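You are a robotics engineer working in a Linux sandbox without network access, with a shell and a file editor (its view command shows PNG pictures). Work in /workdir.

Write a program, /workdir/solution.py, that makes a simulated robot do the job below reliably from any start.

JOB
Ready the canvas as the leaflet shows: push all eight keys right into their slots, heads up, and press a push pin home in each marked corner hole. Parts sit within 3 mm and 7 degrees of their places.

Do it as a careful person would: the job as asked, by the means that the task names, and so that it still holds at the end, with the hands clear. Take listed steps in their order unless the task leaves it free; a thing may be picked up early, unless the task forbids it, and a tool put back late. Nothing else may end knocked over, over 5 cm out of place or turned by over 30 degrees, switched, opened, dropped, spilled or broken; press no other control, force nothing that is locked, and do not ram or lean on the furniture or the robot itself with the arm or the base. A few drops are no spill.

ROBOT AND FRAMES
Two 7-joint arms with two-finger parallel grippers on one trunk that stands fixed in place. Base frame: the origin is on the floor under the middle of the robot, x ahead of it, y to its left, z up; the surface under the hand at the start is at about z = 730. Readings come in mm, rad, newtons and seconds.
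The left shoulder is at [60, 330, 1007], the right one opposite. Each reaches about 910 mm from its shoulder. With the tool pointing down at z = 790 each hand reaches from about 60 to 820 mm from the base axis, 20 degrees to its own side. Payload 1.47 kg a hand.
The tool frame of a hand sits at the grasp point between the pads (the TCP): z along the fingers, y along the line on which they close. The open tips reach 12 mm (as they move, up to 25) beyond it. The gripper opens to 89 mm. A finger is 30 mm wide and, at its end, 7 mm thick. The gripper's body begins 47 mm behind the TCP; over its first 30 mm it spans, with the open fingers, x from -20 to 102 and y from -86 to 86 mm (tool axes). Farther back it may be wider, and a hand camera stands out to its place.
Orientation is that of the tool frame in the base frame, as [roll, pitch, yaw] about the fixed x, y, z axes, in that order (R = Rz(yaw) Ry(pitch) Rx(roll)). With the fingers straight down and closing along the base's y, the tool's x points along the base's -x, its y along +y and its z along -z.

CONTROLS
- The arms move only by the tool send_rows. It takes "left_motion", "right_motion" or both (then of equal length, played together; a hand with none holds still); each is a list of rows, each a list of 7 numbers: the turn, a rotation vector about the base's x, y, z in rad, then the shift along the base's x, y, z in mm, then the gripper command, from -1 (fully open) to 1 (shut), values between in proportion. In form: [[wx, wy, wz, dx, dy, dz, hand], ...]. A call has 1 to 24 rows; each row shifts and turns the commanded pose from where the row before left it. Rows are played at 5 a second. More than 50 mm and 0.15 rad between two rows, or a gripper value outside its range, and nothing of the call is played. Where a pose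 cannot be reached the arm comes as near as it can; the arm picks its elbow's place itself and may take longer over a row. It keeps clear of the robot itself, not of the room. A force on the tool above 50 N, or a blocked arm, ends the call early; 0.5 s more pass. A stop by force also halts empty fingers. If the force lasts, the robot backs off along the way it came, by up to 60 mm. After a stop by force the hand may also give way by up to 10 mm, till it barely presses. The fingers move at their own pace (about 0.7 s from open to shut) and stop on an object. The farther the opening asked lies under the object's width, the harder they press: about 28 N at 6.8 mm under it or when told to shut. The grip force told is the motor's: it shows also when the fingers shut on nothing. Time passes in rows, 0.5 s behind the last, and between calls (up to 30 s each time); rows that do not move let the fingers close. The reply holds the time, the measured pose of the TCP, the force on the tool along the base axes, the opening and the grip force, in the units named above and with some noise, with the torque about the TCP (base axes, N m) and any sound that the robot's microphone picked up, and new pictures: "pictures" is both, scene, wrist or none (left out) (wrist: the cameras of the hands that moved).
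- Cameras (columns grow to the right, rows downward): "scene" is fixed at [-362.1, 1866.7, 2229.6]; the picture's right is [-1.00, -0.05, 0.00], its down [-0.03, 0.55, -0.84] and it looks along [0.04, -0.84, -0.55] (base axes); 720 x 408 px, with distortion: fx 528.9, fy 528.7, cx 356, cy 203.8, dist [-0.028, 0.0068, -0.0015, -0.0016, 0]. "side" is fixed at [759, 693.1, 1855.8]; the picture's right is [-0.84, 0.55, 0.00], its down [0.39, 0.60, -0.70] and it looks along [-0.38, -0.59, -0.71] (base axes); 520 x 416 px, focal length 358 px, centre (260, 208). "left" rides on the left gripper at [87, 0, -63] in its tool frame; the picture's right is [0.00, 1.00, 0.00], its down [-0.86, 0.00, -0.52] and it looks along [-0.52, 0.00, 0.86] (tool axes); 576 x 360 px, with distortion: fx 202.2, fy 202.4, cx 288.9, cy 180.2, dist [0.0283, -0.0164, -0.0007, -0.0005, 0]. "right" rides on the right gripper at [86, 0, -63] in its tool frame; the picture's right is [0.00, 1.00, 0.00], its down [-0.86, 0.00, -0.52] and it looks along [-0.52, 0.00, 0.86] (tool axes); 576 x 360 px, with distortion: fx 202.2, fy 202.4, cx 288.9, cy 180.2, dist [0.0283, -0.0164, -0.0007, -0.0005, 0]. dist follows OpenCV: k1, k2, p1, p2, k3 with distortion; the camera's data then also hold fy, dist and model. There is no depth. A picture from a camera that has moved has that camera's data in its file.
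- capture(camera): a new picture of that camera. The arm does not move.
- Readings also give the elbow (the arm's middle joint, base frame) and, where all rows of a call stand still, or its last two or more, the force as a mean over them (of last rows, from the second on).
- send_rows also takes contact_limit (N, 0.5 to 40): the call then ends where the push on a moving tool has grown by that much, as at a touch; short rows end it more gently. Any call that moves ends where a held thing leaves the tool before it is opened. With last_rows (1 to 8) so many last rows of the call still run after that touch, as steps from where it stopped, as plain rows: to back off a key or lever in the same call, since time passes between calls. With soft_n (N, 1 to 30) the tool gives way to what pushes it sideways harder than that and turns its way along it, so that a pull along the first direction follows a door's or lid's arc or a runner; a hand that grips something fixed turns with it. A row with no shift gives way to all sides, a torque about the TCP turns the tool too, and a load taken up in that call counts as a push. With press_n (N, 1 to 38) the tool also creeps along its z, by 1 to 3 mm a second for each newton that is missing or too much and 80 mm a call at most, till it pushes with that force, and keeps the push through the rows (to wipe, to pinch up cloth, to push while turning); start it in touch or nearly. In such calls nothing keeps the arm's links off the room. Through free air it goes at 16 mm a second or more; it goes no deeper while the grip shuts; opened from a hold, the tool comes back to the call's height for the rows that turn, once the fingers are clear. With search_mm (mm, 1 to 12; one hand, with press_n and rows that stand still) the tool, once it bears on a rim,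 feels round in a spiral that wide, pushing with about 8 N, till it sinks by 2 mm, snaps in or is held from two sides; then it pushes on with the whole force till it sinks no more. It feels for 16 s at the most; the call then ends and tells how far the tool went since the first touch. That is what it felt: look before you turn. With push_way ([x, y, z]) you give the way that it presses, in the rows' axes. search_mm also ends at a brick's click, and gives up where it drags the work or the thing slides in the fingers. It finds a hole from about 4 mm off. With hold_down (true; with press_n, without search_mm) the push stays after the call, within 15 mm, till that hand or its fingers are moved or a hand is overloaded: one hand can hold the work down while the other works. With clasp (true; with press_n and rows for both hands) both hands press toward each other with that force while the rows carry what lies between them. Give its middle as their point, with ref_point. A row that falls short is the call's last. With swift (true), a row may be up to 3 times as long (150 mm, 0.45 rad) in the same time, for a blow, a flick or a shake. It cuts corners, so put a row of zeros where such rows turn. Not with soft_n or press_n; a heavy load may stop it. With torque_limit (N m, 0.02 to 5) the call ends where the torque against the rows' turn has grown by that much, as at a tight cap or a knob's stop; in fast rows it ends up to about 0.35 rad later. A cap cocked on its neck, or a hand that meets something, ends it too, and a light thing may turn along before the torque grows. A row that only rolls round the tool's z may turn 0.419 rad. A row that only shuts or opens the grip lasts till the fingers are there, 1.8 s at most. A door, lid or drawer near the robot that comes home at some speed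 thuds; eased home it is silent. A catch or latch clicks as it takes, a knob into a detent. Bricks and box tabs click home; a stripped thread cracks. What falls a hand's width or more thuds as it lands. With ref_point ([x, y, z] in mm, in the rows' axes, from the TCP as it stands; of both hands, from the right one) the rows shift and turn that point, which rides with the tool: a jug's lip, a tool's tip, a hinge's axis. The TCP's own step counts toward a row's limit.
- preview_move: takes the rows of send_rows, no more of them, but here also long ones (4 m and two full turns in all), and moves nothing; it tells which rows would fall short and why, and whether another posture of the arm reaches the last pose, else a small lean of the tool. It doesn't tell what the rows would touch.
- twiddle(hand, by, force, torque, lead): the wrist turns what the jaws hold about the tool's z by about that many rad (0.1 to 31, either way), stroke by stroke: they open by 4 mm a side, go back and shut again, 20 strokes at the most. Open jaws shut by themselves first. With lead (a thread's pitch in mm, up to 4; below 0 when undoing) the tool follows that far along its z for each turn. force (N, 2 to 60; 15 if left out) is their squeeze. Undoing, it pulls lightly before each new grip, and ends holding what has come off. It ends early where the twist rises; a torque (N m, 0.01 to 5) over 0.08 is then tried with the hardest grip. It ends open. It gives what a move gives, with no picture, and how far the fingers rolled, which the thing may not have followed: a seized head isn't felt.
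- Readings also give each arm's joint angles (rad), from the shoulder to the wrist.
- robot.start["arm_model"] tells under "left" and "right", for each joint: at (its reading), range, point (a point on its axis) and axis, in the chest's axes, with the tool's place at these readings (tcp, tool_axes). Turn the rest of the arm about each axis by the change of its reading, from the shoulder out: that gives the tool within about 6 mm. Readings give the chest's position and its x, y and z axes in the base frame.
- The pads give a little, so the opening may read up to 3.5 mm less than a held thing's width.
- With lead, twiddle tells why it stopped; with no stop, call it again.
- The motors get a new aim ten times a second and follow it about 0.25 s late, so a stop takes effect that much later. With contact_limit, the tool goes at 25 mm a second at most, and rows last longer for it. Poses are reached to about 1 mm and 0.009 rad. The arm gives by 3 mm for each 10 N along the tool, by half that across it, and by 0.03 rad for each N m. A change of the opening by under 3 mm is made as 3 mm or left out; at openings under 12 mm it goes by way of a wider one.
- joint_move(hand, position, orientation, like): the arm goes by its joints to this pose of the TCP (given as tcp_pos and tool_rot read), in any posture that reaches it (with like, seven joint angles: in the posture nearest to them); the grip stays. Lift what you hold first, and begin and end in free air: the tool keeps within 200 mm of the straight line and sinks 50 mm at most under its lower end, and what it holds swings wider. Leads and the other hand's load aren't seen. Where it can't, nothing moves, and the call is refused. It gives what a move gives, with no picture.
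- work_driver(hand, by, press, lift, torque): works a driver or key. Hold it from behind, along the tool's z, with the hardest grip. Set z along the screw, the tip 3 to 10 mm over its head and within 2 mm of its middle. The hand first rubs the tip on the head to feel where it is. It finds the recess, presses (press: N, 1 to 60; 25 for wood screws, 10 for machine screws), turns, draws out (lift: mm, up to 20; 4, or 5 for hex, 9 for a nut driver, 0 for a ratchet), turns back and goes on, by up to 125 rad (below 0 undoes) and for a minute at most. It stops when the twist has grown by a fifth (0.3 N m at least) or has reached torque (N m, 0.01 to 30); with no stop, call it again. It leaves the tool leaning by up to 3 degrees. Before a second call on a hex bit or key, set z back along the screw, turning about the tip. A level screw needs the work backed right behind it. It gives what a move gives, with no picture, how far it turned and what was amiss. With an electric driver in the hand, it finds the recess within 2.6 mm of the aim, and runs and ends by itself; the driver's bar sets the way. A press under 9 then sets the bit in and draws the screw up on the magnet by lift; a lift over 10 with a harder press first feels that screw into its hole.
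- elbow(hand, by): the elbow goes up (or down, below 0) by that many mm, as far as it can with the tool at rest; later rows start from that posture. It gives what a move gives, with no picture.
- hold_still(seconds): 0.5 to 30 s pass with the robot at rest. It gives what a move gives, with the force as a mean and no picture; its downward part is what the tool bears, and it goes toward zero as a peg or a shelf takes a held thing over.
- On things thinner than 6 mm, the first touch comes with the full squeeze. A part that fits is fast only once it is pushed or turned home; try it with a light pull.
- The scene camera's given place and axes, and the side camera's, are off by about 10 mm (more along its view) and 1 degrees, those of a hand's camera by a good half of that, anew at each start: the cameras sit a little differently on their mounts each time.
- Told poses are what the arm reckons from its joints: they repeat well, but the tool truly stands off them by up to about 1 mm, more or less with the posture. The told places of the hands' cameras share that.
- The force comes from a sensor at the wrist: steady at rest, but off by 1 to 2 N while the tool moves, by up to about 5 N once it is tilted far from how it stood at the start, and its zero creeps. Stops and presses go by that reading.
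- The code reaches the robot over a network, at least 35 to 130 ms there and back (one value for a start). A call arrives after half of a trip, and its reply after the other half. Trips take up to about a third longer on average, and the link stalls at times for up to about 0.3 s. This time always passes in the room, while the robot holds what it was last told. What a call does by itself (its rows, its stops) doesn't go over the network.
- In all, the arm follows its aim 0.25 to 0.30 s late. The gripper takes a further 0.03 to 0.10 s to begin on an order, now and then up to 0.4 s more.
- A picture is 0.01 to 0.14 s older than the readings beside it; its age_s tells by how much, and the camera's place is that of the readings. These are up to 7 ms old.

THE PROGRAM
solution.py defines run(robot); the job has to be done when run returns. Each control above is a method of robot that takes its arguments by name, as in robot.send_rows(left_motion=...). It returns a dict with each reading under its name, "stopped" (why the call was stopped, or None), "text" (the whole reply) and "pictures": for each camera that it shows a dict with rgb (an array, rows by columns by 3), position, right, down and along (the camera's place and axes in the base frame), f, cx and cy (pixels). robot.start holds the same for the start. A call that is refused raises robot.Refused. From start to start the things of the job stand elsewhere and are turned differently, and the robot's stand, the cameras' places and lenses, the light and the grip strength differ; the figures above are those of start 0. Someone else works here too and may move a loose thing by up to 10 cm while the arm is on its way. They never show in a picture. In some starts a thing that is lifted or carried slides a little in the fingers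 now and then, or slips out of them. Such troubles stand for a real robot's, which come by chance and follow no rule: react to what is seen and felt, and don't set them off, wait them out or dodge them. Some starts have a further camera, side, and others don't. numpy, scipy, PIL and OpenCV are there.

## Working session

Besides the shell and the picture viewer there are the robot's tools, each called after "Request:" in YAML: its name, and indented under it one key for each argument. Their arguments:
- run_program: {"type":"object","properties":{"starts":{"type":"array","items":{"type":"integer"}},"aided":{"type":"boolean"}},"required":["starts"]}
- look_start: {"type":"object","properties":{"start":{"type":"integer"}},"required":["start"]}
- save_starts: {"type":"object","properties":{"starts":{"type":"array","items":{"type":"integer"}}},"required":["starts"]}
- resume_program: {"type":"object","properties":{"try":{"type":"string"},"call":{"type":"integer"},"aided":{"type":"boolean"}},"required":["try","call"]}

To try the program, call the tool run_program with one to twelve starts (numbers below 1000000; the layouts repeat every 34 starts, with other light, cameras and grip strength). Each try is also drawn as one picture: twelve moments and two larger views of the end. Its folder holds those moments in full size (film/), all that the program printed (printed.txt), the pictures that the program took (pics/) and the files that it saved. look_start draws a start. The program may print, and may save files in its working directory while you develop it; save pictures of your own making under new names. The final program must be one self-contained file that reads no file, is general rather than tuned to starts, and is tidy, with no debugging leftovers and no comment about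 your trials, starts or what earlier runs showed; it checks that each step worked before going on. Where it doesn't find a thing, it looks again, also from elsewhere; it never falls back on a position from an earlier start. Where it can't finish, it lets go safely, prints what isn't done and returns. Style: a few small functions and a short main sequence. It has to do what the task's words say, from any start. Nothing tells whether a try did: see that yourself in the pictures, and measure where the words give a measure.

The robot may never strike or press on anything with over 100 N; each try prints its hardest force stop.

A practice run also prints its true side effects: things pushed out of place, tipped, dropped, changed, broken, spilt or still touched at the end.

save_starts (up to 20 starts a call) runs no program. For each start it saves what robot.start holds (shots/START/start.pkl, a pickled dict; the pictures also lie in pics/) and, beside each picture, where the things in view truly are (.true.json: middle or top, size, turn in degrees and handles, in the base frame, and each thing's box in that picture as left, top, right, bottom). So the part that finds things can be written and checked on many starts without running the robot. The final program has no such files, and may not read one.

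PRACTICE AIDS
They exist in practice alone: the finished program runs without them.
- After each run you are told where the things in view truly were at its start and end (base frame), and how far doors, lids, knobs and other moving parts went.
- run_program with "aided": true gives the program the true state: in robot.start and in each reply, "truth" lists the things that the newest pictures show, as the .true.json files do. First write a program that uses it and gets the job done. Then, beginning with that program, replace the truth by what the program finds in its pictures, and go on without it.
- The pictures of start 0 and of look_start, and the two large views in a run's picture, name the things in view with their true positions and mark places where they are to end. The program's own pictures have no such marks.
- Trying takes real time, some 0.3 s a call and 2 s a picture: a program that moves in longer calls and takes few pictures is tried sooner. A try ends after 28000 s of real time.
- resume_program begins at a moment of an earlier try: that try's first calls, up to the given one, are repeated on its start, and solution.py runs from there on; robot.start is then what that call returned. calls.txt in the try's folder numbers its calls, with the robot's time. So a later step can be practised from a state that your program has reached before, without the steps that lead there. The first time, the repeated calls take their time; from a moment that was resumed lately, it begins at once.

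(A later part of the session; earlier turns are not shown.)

View /workdir/view/a.png

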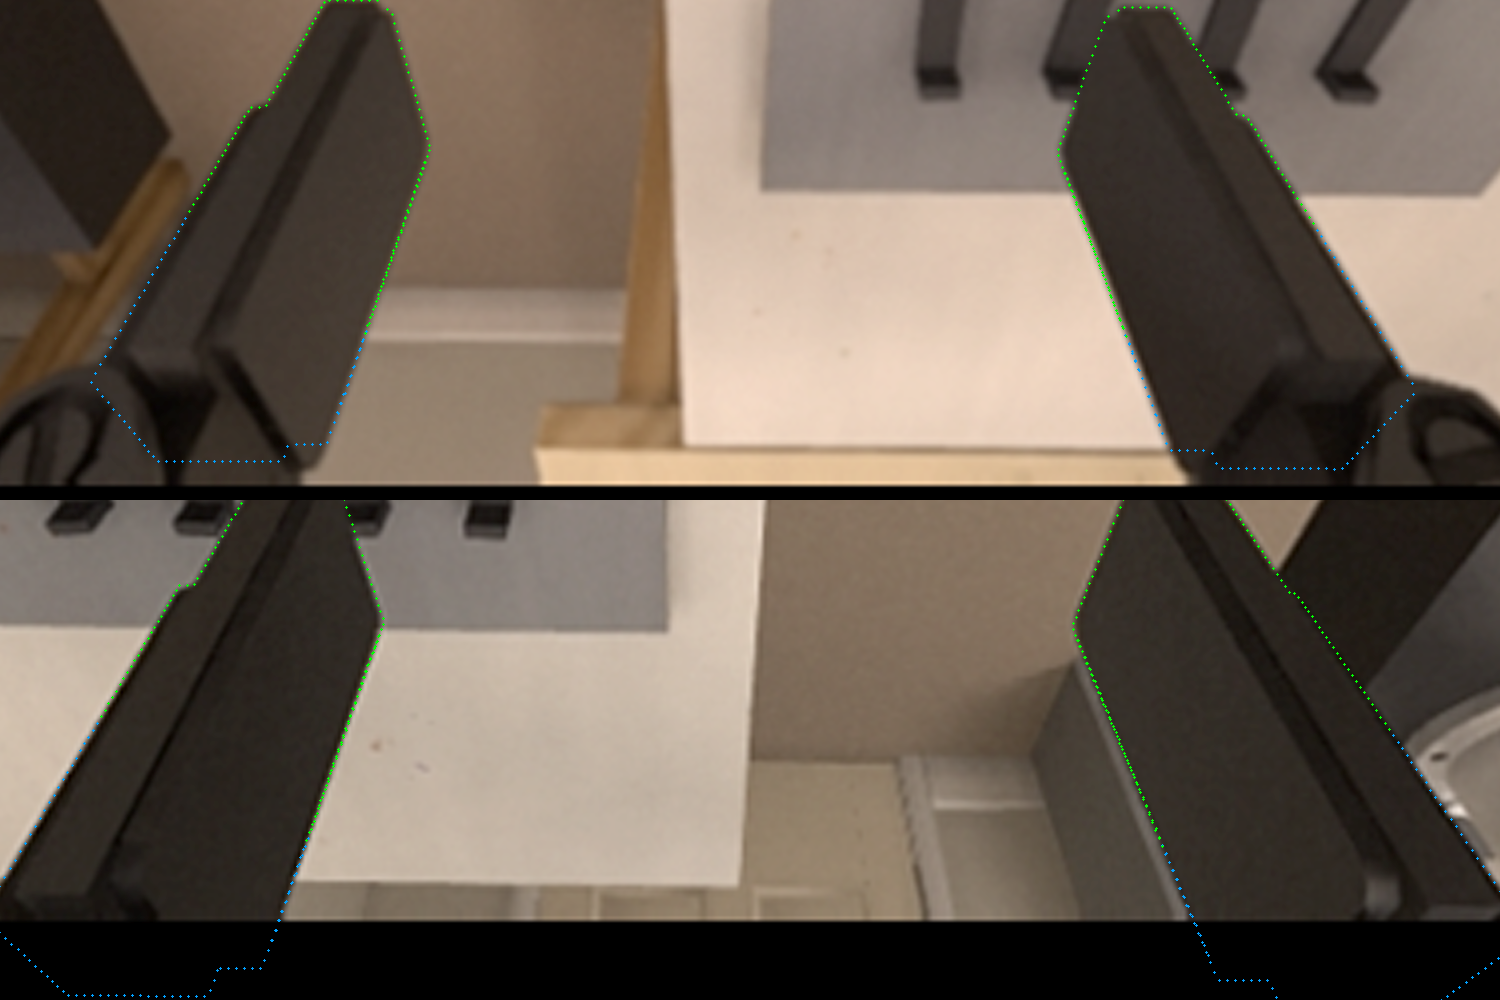

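```bash
cd /workdir && ls -la src tools && cat src/10_geometry.py src/20_models.py
```

```text
src:
total 32
drwxr-xr-x 2 agent agent 4096 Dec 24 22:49 .
drwxr-xr-x 9 agent agent 4096 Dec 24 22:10 ..
-rw-r--r-- 1 agent agent 2598 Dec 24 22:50 10_geometry.py
-rw-r--r-- 1 agent agent 1392 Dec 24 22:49 20_models.py
-rw-r--r-- 1 agent agent 8125 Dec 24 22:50 30_vision.py
-rw-r--r-- 1 agent agent 4401 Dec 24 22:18 40_arm.py

tools:
total 88
drwxr-xr-x 2 agent agent 4096 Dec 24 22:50 .
drwxr-xr-x 9 agent agent 4096 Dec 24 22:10 ..
-rw-r--r-- 1 agent agent 2824 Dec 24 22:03 base.py
-rw-r--r-- 1 agent agent  942 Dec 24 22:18 dev0.py
-rw-r--r-- 1 agent agent 2231 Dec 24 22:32 exp1.py
-rw-r--r-- 1 agent agent  617 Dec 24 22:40 exp2.py
-rw-r--r-- 1 agent agent 1248 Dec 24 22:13 fitfinger.py
-rw-r--r-- 1 agent agent 1128 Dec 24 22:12 fitpin.py
-rw-r--r-- 1 agent agent 5268 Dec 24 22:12 fitshape.py
-rw-r--r-- 1 agent agent 2715 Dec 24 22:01 geo.py
-rw-r--r-- 1 agent agent 1537 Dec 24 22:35 leaf.py
-rw-r--r-- 1 agent agent  697 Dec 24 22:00 m1.py
-rw-r--r-- 1 agent agent 1166 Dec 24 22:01 m2.py
-rw-r--r-- 1 agent agent 4961 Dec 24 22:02 m3.py
-rw-r--r-- 1 agent agent  394 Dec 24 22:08 m4.py
-rw-r--r-- 1 agent agent  622 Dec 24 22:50 t_cal.py
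-rw-r--r-- 1 agent agent 1962 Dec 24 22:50 t_fing.py
-rw-r--r-- 1 agent agent  982 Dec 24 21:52 truth.py
-rw-r--r-- 1 agent agent 2035 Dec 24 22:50 vt.py
-rw-r--r-- 1 agent agent  755 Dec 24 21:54 z.py
"""Key a stretched canvas and pin its corners, as its leaflet shows.

Lengths are in mm and poses are 4 x 4 matrices. Things are located by fitting models of
them to the edges in the hand cameras' pictures; grips are chosen on a height map.
"""
from collections import namedtuple
from itertools import product

import cv2
import numpy as np
from scipy.ndimage import gaussian_filter1d
from scipy.optimize import least_squares
from scipy.spatial.transform import Rotation

SIDES = (1, -1)


# ---------------------------------------------------------------- poses

def pose(rotation=np.eye(3), position=(0, 0, 0)):
    matrix = np.eye(4)
    matrix[:3, :3], matrix[:3, 3] = rotation, position
    return matrix


def shift(x=0.0, y=0.0, z=0.0):
    return pose(position=(x, y, z))


def turn(axis, degrees):
    return nudge(np.r_[np.radians(degrees) * np.eye(3)['xyz'.index(axis)], 0, 0, 0])


def nudge(change):
    """The pose given by a rotation vector and a shift."""
    return pose(cv2.Rodrigues(np.array(change[:3], float))[0], change[3:])


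def inverse(at):
    return pose(at[:3, :3].T, -at[:3, :3].T @ at[:3, 3])


def carry(at, points):
    return np.asarray(points, float) @ at[:3, :3].T + at[:3, 3]


def distance(a, b):
    return np.linalg.norm(a[:3, 3] - b[:3, 3])


def angle(a, b):
    """Degrees between two directions."""
    return np.degrees(np.arctan2(np.linalg.norm(np.cross(a, b)), np.dot(a, b)))


def heading(direction):
    return np.degrees(np.arctan2(direction[1], direction[0]))


def wrap(degrees):
    return (degrees + 180) % 360 - 180


def box(xs, ys, zs):
    return np.array(list(product(xs, ys, zs)), float)


def lathe(*rings):
    """Corners of a convex solid of revolution, from (radius, height) pairs."""
    around = np.arange(24) * np.pi / 12
    return np.array([(r * np.cos(a), r * np.sin(a), z) for r, z in rings for a in around])



def solid(corners, at=np.eye(4)):
    """The box round some corners, as its pose and half sizes."""
    low, high = corners.min(axis=0), corners.max(axis=0)
    return at @ shift(*(low + high) / 2), (high - low) / 2


def clearance(clouds, solids):
    """For each cloud of points, how far it stays from the solids; below 0 it cuts one."""
    points = np.float32(clouds).reshape(-1, 3).T
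    gaps = np.full(points.shape[1], np.inf, np.float32)
    for at, half in solids:
        to_box = np.float32(inverse(at))
        beyond = abs(to_box[:3, :3] @ points + to_box[:3, 3:]) - np.float32(half)[:, None]
        np.minimum(gaps, beyond.max(axis=0), out=gaps)
    return gaps.reshape(clouds.shape[:-1]).min(axis=-1)


# ---------------------------------------------------------------- shapes

# The canvas frame has its origin in the middle of the stretcher's top, y along the long bars.
# A key's is under the middle of its head, x along the blade; a pin's under its flange.
Shape = namedtuple('Shape', 'pieces layer')
BOARD_TOP, TABLE_TOP = -36, -47
WIDE_OPEN = 89

CANVAS = Shape([box((71.5 * s, 92.4 * s), (-118, 118), [0]) for s in SIDES]
               + [box((-92.4, 92.4), (97 * s, 118 * s), [0]) for s in SIDES], 'wood')
KEY = Shape([np.vstack([box((-4, 44.4), (-8, 8), (0, 4)), box([59], (-6, 6), (0, 4)),
                        box([62], (-4, 4), (1.3, 2.7))]),
             box((-4, 4), (-8, 8), (0, 14.2))], 'dark')
PIN = Shape([lathe((11, 0), (11, 2.2), (7.8, 5.3)), lathe((6.4, 2.2), (5.8, 25.7)),
             lathe((5.8, 23.3), (8.9, 25.7), (8.9, 28.1))], 'red')


def finger_length(width):
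    """How far the fingertips reach beyond the TCP at an opening."""
    return np.sqrt(55 ** 2 - (width / 2 - 8.5) ** 2) - 30


def fingers(width):
    """Pad, plate and rib of both fingers, in the tool frame."""
    pieces = [box((-15, 15), (0, 3), (-1.2, -33)), box((-15.5, 15.5), (1.7, 6.8), (0, -34)),
              box((-8, 8), (1.7, 13.5), (-9, -38))]
    return Shape([(piece + (0, width / 2, finger_length(width))) * (1, s, 1)
                  for piece in pieces for s in SIDES], 'dark')
```

```bash
cd /workdir && cat src/30_vision.py src/40_arm.py
```

```text
# ---------------------------------------------------------------- pictures

def told_camera(picture):
    return pose(np.transpose([picture['right'], picture['down'], picture['along']]),
                picture['position'])


class View:
    """A hand camera's picture, freed of distortion, and the hand's state as it was taken."""

    def __init__(self, picture, arm):
        self.arm, self.tool, self.width = arm, arm.at, arm.read('width')
        self.lens = np.array([[picture['f'], 0, picture['cx']],
                              [0, picture.get('fy', picture['f']), picture['cy']], [0, 0, 1]])
        self.size = picture['rgb'].shape[1::-1]
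        maps = cv2.initUndistortRectifyMap(self.lens, np.array(picture.get('dist', [0.] * 5)),
                                           None, self.lens, self.size, cv2.CV_32FC2)
        rgb = cv2.remap(picture['rgb'], *maps, cv2.INTER_CUBIC, borderMode=cv2.BORDER_REPLICATE)
        self.rgb = rgb
        rgb = cv2.GaussianBlur(np.float32(rgb), (0, 0), 0.6)
        rgb /= rgb.mean(axis=(0, 1))
        self.layers = {'dark': -rgb.mean(axis=2), 'wood': rgb @ np.float32([0.8, 0, -0.6]),
                       'red': rgb @ np.float32([0.4, -0.72, 0.32])}

    @property
    def camera(self):
        return self.tool @ self.arm.mount

    def project(self, points):
        """The pixels of points given in the camera's frame."""
        return points @ self.lens[:2].T / np.maximum(points[..., 2:], 1)

    def shows(self, points):
        """Which points, given in the camera's frame, are in the picture and clear of the hand."""
        free = np.zeros(self.size[::-1], np.uint8)
        free[4:-4, 4:-4] = 1
        tip, gap = finger_length(self.width), self.width / 2
        for s in SIDES:
            for piece in (box((-17, 17), (gap - 1, gap + 9), (tip + 1.5, tip - 40)),
                          box((-10, 10), (gap, gap + 16), (tip - 7, tip - 40)),
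                          np.vstack([box((-20, 20), (gap - 3, gap + 24), [tip - 31]),
                                     box((-20, 20), (gap / 2 - 2, gap + 50), [tip - 65])])):
                corners = self.project(carry(inverse(self.arm.mount), piece * (1, s, 1)))
                cv2.fillConvexPoly(free, cv2.convexHull(np.int32(corners.round())), 0)
        return sample(free, self.project(points), cv2.INTER_NEAREST) > 0


class FingerView(View):
    """The brightest of one hand's pictures, in which only the fingers stay dark."""

    def __init__(self, views):
        vars(self).update(vars(views[0]))
        self.layers = {'dark': np.min([view.layers['dark'] for view in views], axis=0)}

    def shows(self, points):
        return carry(self.arm.mount, points)[:, 2] > finger_length(self.width) - 24


def sample(image, pixels, interpolation=cv2.INTER_LINEAR):
    grid = np.float32(pixels).reshape(len(pixels), -1, 2)
    return cv2.remap(image, grid, None, interpolation).reshape(pixels.shape[:-1])


def outline(shape, view, in_camera):
    """Points of a shape that lie on its silhouette, their pixels and the outward normals."""
    hulls, samples = [], []
    for piece in shape.pieces:
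        corners = view.project(carry(in_camera, piece))
        order = cv2.convexHull(np.float32(corners), returnPoints=False)[:, 0]
        order = np.r_[order, order[0]]
        sides = np.diff(corners[order], axis=0)
        lengths = np.hypot(*sides.T) + 1e-9
        normals = sides[:, ::-1] * (1, -1) / lengths[:, None]
        hulls.append((normals, (normals * corners[order[:-1]]).sum(axis=1)))
        run = np.r_[0, np.minimum(lengths, 400).cumsum()]
        spots = np.interp(np.arange(1, run[-1], 2), run, np.arange(len(run)))
        side, share = spots.astype(int), spots[:, None] % 1
        samples.append(np.c_[piece[order[side]] * (1 - share) + piece[order[side + 1]] * share,
                             normals[side]])
    points, normals = np.hsplit(np.vstack(samples), [3])
    pixels = view.project(carry(in_camera, points))
    outer = np.all([((pixels + 1.2 * normals) @ facing.T - reach).max(axis=1) > 0.6
                    for facing, reach in hulls], axis=0)
    return points[outer], pixels[outer], normals[outer]


def find_edges(image, pixels, normals, span):
    """How far along each normal the image falls off most steeply, and how steeply."""
    steps = np.arange(-span - 2, span + 2.1, 0.5)
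    profiles = sample(image, pixels[:, None] + steps[:, None] * normals[:, None], cv2.INTER_CUBIC)
    fall = -2 * gaussian_filter1d(profiles, 0.8, order=1)
    best = (fall * np.exp(-0.5 * (steps / span) ** 2) * (abs(steps) <= span)).argmax(axis=1)
    peak = fall[np.arange(len(best)), best]
    mass = np.maximum(fall - peak[:, None] / 2, 1e-9) * (abs(steps - steps[best, None]) <= 2)
    return mass @ steps / mass.sum(axis=1), peak


def match(shape, view, in_camera, span, solids):
    """The visible outline's points and normals, the edges found for them, and weights."""
    points, pixels, normals = outline(shape, view, in_camera)
    local = carry(in_camera, points)
    sight = local[:, None] * (1 - np.arange(4, 80, 4)[:, None]
                              / np.linalg.norm(local, axis=1)[:, None, None])
    seen = view.shows(local) & (clearance(carry(view.camera, sight), solids) > 0)
    offsets, peaks = find_edges(view.layers[shape.layer], pixels, normals, span)
    found = pixels + offsets[:, None] * normals
    return points[seen], normals[seen], found[seen], np.clip(peaks[seen] / 0.04 - 0.5, 0, 1)


def adjust(sightings, spread, spans, solids=()):
    """The change, of about the given spread, that lays outlines on the pictures' edges.

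    sightings(change) lists (shape, view, the shape's pose in the camera). Also returns
    the share of the outlines that then lies on edges.
    """
    def misfit(change):
        return np.concatenate([
            ((view.project(carry(in_camera, points)) - found) * normals).sum(axis=1)
            for (_, view, in_camera), (points, normals, found, _)
            in zip(sightings(change * spread), matches)])

    change, unit = np.zeros(len(spread)), np.eye(len(spread))
    for span in spans:
        matches = [match(*sighting, span, solids) for sighting in sightings(change * spread)]
        weights = np.concatenate([each[3] for each in matches])
        errors, step = misfit(change), 0 * change
        slopes = np.transpose([(misfit(change + 0.01 * axis) - errors) * 100 for axis in unit])
        for softness in (1, 0.5, 0.3, 0.3):
            pull = slopes.T * weights / (1 + ((errors + slopes @ step) / (softness * span)) ** 2)
            step = -np.linalg.solve(pull @ slopes + unit, pull @ errors + change)
        change += step
    adjust.last = errors + slopes @ step, weights
    return change * spread, weights @ (abs(errors + slopes @ step) < 1) / max(len(weights), 30)


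def spread_of(degrees, mm):
    return np.r_[np.radians(degrees) * np.ones(3), np.ones(3) * mm]


def fit(shape, at, views, about, spread, spans=(5, 3, 2, 2), solids=()):
    """Refine a shape's pose by turning and shifting it in the frame `about`."""
    def moved(change):
        return about @ nudge(change) @ inverse(about) @ at

    change, score = adjust(lambda change: [(shape, view, inverse(view.camera) @ moved(change))
                                           for view in views], spread, spans, solids)
    return moved(change), score


def calibrate(arm, views, canvas=None):
    """Find how a camera truly sits on its hand, from the fingers and the canvas."""
    still = FingerView(views)

    def sightings(change):
        seen_from = inverse(arm.mount @ nudge(change[:6]))
        return [(fingers(still.width), still, seen_from)] + [
            (CANVAS, view, seen_from @ inverse(view.tool) @ canvas @ nudge(change[6:]))
            for view in views if canvas is not None]

    spread = np.r_[spread_of(0.1 if canvas is None else 1, 10), spread_of((0.05, 0.05, 2), 5)]
    change, score = adjust(sightings, spread, (40, 30, 15, 8, 4, 2) if canvas is None
                           else (8, 6, 4, 3, 2, 2))
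    arm.mount = arm.mount @ nudge(change[:6])
    return change, score

# ---------------------------------------------------------------- arms

class Setback(Exception):
    """A step did not work; the part in question is tried afresh."""


def attitude(tool):
    """A tool's lean from straight down (a rotation vector) and the heading of its x."""
    axis = np.cross((0, 0, -1), tool[:3, 2])
    lean = axis / (np.linalg.norm(axis) + 1e-9) * np.arccos(np.clip(-tool[2, 2], -1, 1))
    return lean, heading((nudge(np.r_[-lean, 0, 0, 0]) @ tool)[:3, 0])


def tool_pose(position, facing, lean=(0, 0, 0)):
    return nudge(np.r_[lean, position]) @ turn('z', facing) @ turn('x', 180)


def between(start, end, stride, extra_turn=0):
    """Poses from start to end in steps that are short enough for rows."""
    (lean, facing), (end_lean, end_facing) = attitude(start), attitude(end)
    spin = wrap(end_facing - facing) + extra_turn
    swing = abs(np.radians(spin)) + np.linalg.norm(end_lean - lean)
    count = int(max(distance(start, end) / stride, swing / 0.14)) + 1
    return [tool_pose(start[:3, 3] + share * (end - start)[:3, 3], facing + share * spin,
                      lean + share * (end_lean - lean))
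            for share in np.arange(1, count + 1) / count]


class Arm:
    def __init__(self, robot, name):
        self.robot, self.name, self.reading = robot, name, robot.start
        self.side = 1 if name == 'left' else -1
        model = robot.start['arm_model'][name]
        self.shoulder = np.add(robot.start['chest position'], model['point'][0])
        self.at = self.measured()
        self.told_mount = inverse(self.at) @ told_camera(robot.start['pictures'][name])
        self.mount = self.told_mount
        self.opening = WIDE_OPEN
        self.load = None

    def read(self, what):
        return self.reading[f'{self.name}_{what}']

    def measured(self):
        return pose(Rotation.from_euler('xyz', self.read('tool_rot')).as_matrix(),
                    self.read('tcp_pos'))

    def rows(self, path):
        return [[*Rotation.from_matrix(b[:3, :3] @ a[:3, :3].T).as_rotvec().tolist(),
                 *(b - a)[:3, 3].tolist(), 1 - 2 * self.opening / WIDE_OPEN]
                for a, b in zip([self.at] + path, path)]

    def follow(self, path, **options):
        """Play a path; False if it was stopped on the way."""
        for first in range(0, len(path), 24):
            leg = path[first:first + 24]
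            self.reading = self.robot.send_rows(**{self.name + '_motion': self.rows(leg)},
                                                **options)
            self.at = self.measured() if self.reading['stopped'] else leg[-1]
            if self.reading['stopped']:
                return False
        return True

    def slide(self, target, stride=15, **options):
        return self.follow(between(self.at, target, stride), **options)

    def set_opening(self, opening):
        self.opening = opening
        self.follow([self.at])

    def bearing(self, tool):
        return heading(tool[:3, 3] - self.shoulder)

    def extra_turns(self, target):
        """The ways round to a target, the one that winds the wrist least first."""
        spin = wrap(attitude(target)[1] - attitude(self.at)[1])
        wound = self.side * np.degrees(self.read('joint angles')[6]) + spin \
            - wrap(self.bearing(target) - self.bearing(self.at))
        return sorted((0, 360, -360), key=lambda extra: abs(wound + extra))[:2]

    def reaches(self, path):
        sparse = path[::-1][::len(path) // 24 + 1][::-1]
        reply = self.robot.preview_move(**{self.name + '_motion': self.rows(sparse)})
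        return 'fall short' not in reply['text']

    def reposture(self, tool):
        """Go to a pose in free air by the joints, ending with the elbow up."""
        bearing = self.bearing(tool)
        like = [-self.side * np.radians(bearing), 0.3, 0, 1.8, 0, 1.0,
                self.side * np.radians(wrap(attitude(tool)[1] - bearing))]
        self.reading = self.robot.joint_move(
            hand=self.name, position=tool[:3, 3].tolist(), like=like,
            orientation=Rotation.from_matrix(tool[:3, :3]).as_euler('xyz').tolist())
        self.at = self.measured()

    def look(self):
        picture = self.robot.capture(camera=self.name)['pictures'][self.name]
        self.at = told_camera(picture) @ inverse(self.told_mount)
        return View(picture, self.at, self.mount, self.read('width'))
```

```bash
cd /workdir && cat tools/vt.py tools/t_cal.py tools/truth.py tools/z.py tools/exp2.py; cat solution.py | head -80
```

```text
import pickle,glob,sys,time,os
sys.path.insert(0,'/workdir/tools')
from truth import truth
for f in sorted(glob.glob('/workdir/src/[1-3]*.py')): exec(open(f).read())
np.set_printoptions(suppress=True,linewidth=190,precision=2)
class FakeArm:
    def __init__(s,start,name):
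        s.name=name; s.reading=start
        T=pose(Rotation.from_euler('xyz',start[name+'_tool_rot']).as_matrix(),start[name+'_tcp_pos']); s.at=T
        s.told_mount=s.mount=inverse(T)@told_camera(start['pictures'][name])
    def read(s,w): return s.reading[f'{s.name}_{w}']
    def view(s,f):
        d=pickle.load(open(f,'rb')); s.reading=d['r']; s.at=told_camera(d['pic'])@inverse(s.told_mount); v=View(d['pic'],s); v.file=f; return v
STARTS=[34,36,37,40,43,47,52,55,56,61,63,64]
def load(s):
    d=f'/workdir/runs/010_start{s}/'; st=pickle.load(open(d+'start.pkl','rb')); arms=[FakeArm(st,n) for n in ('right','left')]
    first=[View(st['pictures'][a.name],a) for a in arms]
    V=[[a.view(d+f'{a.name[0]}{k}.pkl') for k in range(4)] for a in arms]
    C=shift(*[t['centre'] for t in truth(s%34) if t['name']=='deep canvas'][0])@shift(z=18)
    return arms,first,V,C
def draw(items,out='a',scale=2,size=None,cols=2):
    ims=[]
    for v,shapes in items:
        O=[(outline(sh,v,inverse(v.camera)@at),inverse(v.camera)@at) for sh,at in shapes]; P=[o[1] for o,_ in O]
        if size: c=np.vstack(P).mean(0); M=np.array([[scale,0,size[0]/2-scale*c[0]],[0,scale,size[1]/2-scale*c[1]]]); S=size
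        else: M=np.array([[scale,0,0],[0,scale,0.]]); S=(int(576*scale),int(360*scale))
        im=cv2.warpAffine(v.rgb,M,S,flags=cv2.INTER_CUBIC); im=(255*(im/255)**.8).astype(np.uint8)
        for (p3,p,_),T in O:
            for q,ok in zip(p,v.shows(carry(T,p3))): cv2.circle(im,tuple(np.clip(M@np.r_[q,1],-1e4,1e4).round().astype(int)),1,(0,255,0) if ok else (0,160,255),-1)
        ims.append(im[...,::-1])
    ims+=[ims[0]*0]*(-len(ims)%cols); cv2.imwrite(f'/workdir/view/{out}.png',np.vstack([np.hstack(ims[i:i+cols]) for i in range(0,len(ims),cols)]))
exec(open('/workdir/tools/vt.py').read())
D=[]
for s in STARTS:
    arms,first,V,C=load(s)
    for a,vs in zip(arms,V):
        t=time.time(); c0,s0=calibrate(a,vs); m0=a.mount; c,s1=calibrate(a,vs,C); e,w=adjust.last
        d=inverse(a.told_mount)@a.mount
        print(s,a.name[0],'fing %.2f joint %.2f med %.2f'%(s0,s1,np.median(abs(e[w>.5]))),'mount',np.degrees(cv2.Rodrigues(d[:3,:3])[0][:,0]),d[:3,3],'2nd',c[3:6],'canvas',np.degrees(c[6:9]),c[9:],'%.1fs'%(time.time()-t))
        if s in (43,64) and a.name=='left': D+=[(vs[3],[(fingers(vs[0].width),vs[3].tool),(CANVAS,C@nudge(c[6:]))])]
draw(D,cols=1,scale=2.3)
import json,glob,sys,pickle
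def truth(s):
    out={}
    for f in sorted(glob.glob(f'/workdir/shots/{s}/pics/*.true.json')):
        for t in json.load(open(f))['things']:
            out[(t['name'],tuple(t['centre']))]=t
    return list(out.values())
if __name__=='__main__':
  for s in range(34):
    T=truth(s); st=pickle.load(open(f'/workdir/shots/{s}/start.pkl','rb'))
    print('==',s,list(st['pictures']),st['left_tcp_pos'],st['right_tcp_pos'])
    for n in ['canvas parts board','deep canvas']:
        for t in T:
            if t['name']==n: print('  ',n,t['centre'],t['size'],t['yaw'],t['foot_top_z'])
    print('   pins',[(t['centre'],t['yaw'],t['tilt']) for t in T if t['name']=='push pin'])
    print('   keys',[(t['centre'][:2],t['yaw'],t['tilt']) for t in T if t['name']=='canvas key'], set(tuple(t['size']) for t in T if t['name']=='canvas key'))
    print('   other',[t for t in T if t['name'] not in ('canvas key','push pin','deep canvas','canvas parts board')])
import sys,cv2,numpy as np
# z.py out scale [rot] file[:x0,y0,x1,y1] ...
out=sys.argv[1]; sc=float(sys.argv[2]); ims=[]; rot=False; cols=1
for a in sys.argv[3:]:
    if a=='rot': rot=True; continue
    if a.startswith('c='): cols=int(a[2:]); continue
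    f,_,c=a.partition(':'); im=cv2.imread(f)
    if c:
        x0,y0,x1,y1=map(int,c.split(',')); im=im[y0:y1,x0:x1]
    im=cv2.resize(im,None,fx=sc,fy=sc,interpolation=cv2.INTER_CUBIC if sc>1 else cv2.INTER_AREA)
    if rot: im=im[::-1,::-1]
    ims.append(im)
H=max(i.shape[0] for i in ims); W=max(i.shape[1] for i in ims)
rows=(len(ims)+cols-1)//cols
o=np.zeros((rows*H,cols*W,3),np.uint8)
for k,i in enumerate(ims): o[k//cols*H:k//cols*H+i.shape[0],k%cols*W:k%cols*W+i.shape[1]]=i
cv2.imwrite(out,o)
def run(robot):
    L,R=Arm(robot,'left'),Arm(robot,'right')
    tr=robot.start['truth']; C=np.array([t['centre'] for t in tr if t['name']=='deep canvas'][0])+[0,0,18]
    pickle.dump(robot.start,open('start.pkl','wb'))
    park=lambda a: tool_pose([400,a.side*520,1020],a.side*-90)
    go(L,park(L))
    for a in (R,L):
        for k,(x,y,out) in enumerate(((-210,-20,1),(-100,130,1),(20,330,-1),(-90,150,-1))):
            T=tool_pose([0,0,0],-90*out*a.side); T[:3,3]=C+[x,a.side*y,185]-(T@a.mount)[:3,3]
            go(a,T); shot(a,f'{a.name[0]}{k}')
        if a is R: go(a,park(a))
    print(a.reading['clock'])
"""Key a stretched canvas and pin its corners, as its leaflet shows.

Lengths are in mm and poses are 4 x 4 matrices. Things are located by fitting models of
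them to the edges in the hand cameras' pictures; grips are chosen on a height map.
"""
from collections import namedtuple
from itertools import product

import cv2
import numpy as np
from scipy.ndimage import gaussian_filter1d
from scipy.optimize import least_squares
from scipy.spatial.transform import Rotation

SIDES = (1, -1)


# ---------------------------------------------------------------- poses

def pose(rotation=np.eye(3), position=(0, 0, 0)):
    matrix = np.eye(4)
    matrix[:3, :3], matrix[:3, 3] = rotation, position
    return matrix


def shift(x=0.0, y=0.0, z=0.0):
    return pose(position=(x, y, z))


def turn(axis, degrees):
    return nudge(np.r_[np.radians(degrees) * np.eye(3)['xyz'.index(axis)], 0, 0, 0])


def nudge(change):
    """The pose given by a rotation vector and a shift."""
    return pose(cv2.Rodrigues(np.array(change[:3], float))[0], change[3:])


def inverse(at):
    return pose(at[:3, :3].T, -at[:3, :3].T @ at[:3, 3])


def carry(at, points):
    return np.asarray(points, float) @ at[:3, :3].T + at[:3, 3]


def distance(a, b):
    return np.linalg.norm(a[:3, 3] - b[:3, 3])


def angle(a, b):
    """Degrees between two directions."""
    return np.degrees(np.arctan2(np.linalg.norm(np.cross(a, b)), np.dot(a, b)))


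def heading(direction):
    return np.degrees(np.arctan2(direction[1], direction[0]))


def wrap(degrees):
    return (degrees + 180) % 360 - 180


def box(xs, ys, zs):
    return np.array(list(product(xs, ys, zs)), float)


def lathe(*rings):
    """Corners of a convex solid of revolution, from (radius, height) pairs."""
    around = np.arange(24) * np.pi / 12
    return np.array([(r * np.cos(a), r * np.sin(a), z) for r, z in rings for a in around])


# ---------------------------------------------------------------- arms

class Setback(Exception):
    """A step did not work; the part in question is tried afresh."""


def attitude(tool):
```

```bash
cd /workdir && cat tools/dev0.py tools/exp1.py; ls runs runs/010_start43 view; python3 tools/z.py view/b.png 1.3 c=2 runs/010_start43/r0.png runs/010_start43/r1.png runs/010_start43/r2.png runs/010_start43/r3.png
```

```text
WIDE_OPEN=89
def told_camera(p): return pose(np.array([p['right'],p['down'],p['along']]).T,p['position'])
import pickle
np.set_printoptions(suppress=True,linewidth=170,precision=2)
def shot(a,name):
    p=a.robot.capture(camera=a.name)['pictures'][a.name]
    pickle.dump({'pic':p,'r':{k:v for k,v in a.reading.items() if k!='pictures'}},open(name+'.pkl','wb')); cv2.imwrite(name+'.png',p['rgb'][...,::-1])
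def show(a,tag=''):
    print(tag,a.name,a.read('tcp_pos'),'err',(a.measured()-a.at)[:3,3],'F',a.read('wrist_force'),'w',a.read('width'),a.read('grasp_force'),'q',a.read('joint angles'),'t',a.reading['clock'],a.reading['stopped'] or '')
def go(a,T):
    for ex in a.extra_turns(T):
        path=between(a.at,T,40,ex)
        if a.reaches(path): a.follow(path+[T]); return
        print('short',a.robot.preview_move(**{a.name+'_motion':a.rows(path[::-1][::len(path)//24+1][::-1])})['text'][:300])
    print('REPOSTURE'); a.reposture(T)
def pins(a): 
    r=a.robot.send_rows(**{a.name+'_motion':a.rows([a.at])},pictures='wrist'); print('   ',[(t['centre'],t['tilt'],t['foot_top_z']) for t in r['truth'] if t['name']=='push pin' and t['centre'][2]>770], [t['centre'] for t in r['truth'] if t['name']=='deep canvas'])
def sh(a,tag): print(tag,a.read('tcp_pos'),'cmd',a.at[:3,3],'F',a.read('wrist_force'),a.read('torque'),'w',a.read('width'),a.reading['stopped'] or '', [l for l in a.reading['text'].split('\n') if not l.startswith(('left','right','clock','chest','truth'))])
def run(robot):
    robot.start.setdefault('arm_model',pickle.load(open('/workdir/shots/7/start.pkl','rb'))['arm_model'])
    r=robot.hold_still(seconds=.5); robot.start.update({k:v for k,v in r.items() if k!='pictures'}); robot.start['pictures']=robot.capture(camera='right')['pictures']
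    a=Arm(robot,'right'); C=np.array([480,-30,777.])
    H=tool_pose(C+[-86.5,-112,28-12+25],180-45)
    a.opening=0; a.slide(shift(z=22)@H); a.slide(shift(z=17)@H); sh(a,'over')
    for n in (10,18,26,34):
        a.follow([a.at]*10,press_n=n,soft_n=1); sh(a,f'press{n}'); a.at=a.measured()
    a.slide(shift(z=40)@H); pins(a)
    a.opening=32; P=np.array([325,0,764.]); T=tool_pose(P+[0,0,20-12+25],180-45)
    a.slide(shift(z=50)@H); go(a,shift(z=70)@T); a.slide(shift(z=20)@T); a.at=a.measured(); a.slide(T); a.set_opening(0); sh(a,'grip'); G=a.measured()[:3,3]-P
    a.slide(shift(z=70)@T)
    H=tool_pose(C+[-86.5,112,8]+G,180-45)
    go(a,shift(z=32)@H); a.slide(shift(z=15)@H); a.at=a.measured(); a.slide(shift(z=13)@H); sh(a,'hover'); print('home',H[:3,3]); F0=np.array(a.read('wrist_force'))
    for k in range(22):
        F=a.read('wrist_force')-F0
        a.slide(shift(*F[:2]*.6,-1.5)@a.at); sh(a,f'push dz {a.measured()[2,3]-H[2,3]:.1f}')
        if a.read('wrist_force')[2]>24 or a.measured()[2,3]-H[2,3]<-3: break
    pins(a)
    a.slide(a.measured()); a.set_opening(30); a.slide(shift(z=40)@H); pins(a)
    a.set_opening(0); a.slide(shift(z=17)@H)
    for k in range(14):
        F=a.read('wrist_force')-F0
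        a.slide(shift(*F[:2]*.6,-2.5)@a.at); sh(a,f'press dz {a.measured()[2,3]-777-24.5-28:.1f}')
        if a.read('wrist_force')[2]>40: break
    a.slide(shift(z=60)@H); pins(a)
runs:
002_start1
004_start0
005_start20
006_start20
007_start11
007_start24
007_start5
007_start7
008_start7
009_start7
010_start34
010_start36
010_start37
010_start40
010_start43
010_start47
010_start52
010_start55
010_start56
010_start61
010_start63
010_start64

runs/010_start43:
calls.txt
film
film.png
l0.pkl
l0.png
l1.pkl
l1.png
l2.pkl
l2.png
l3.pkl
l3.png
pics
printed.txt
r0.pkl
r0.png
r1.pkl
r1.png
r2.pkl
r2.png
r3.pkl
r3.png
solution.py
start.pkl

view:
a.png
b.png
cal20.pkl
leaf1.png
leaf3.png
```

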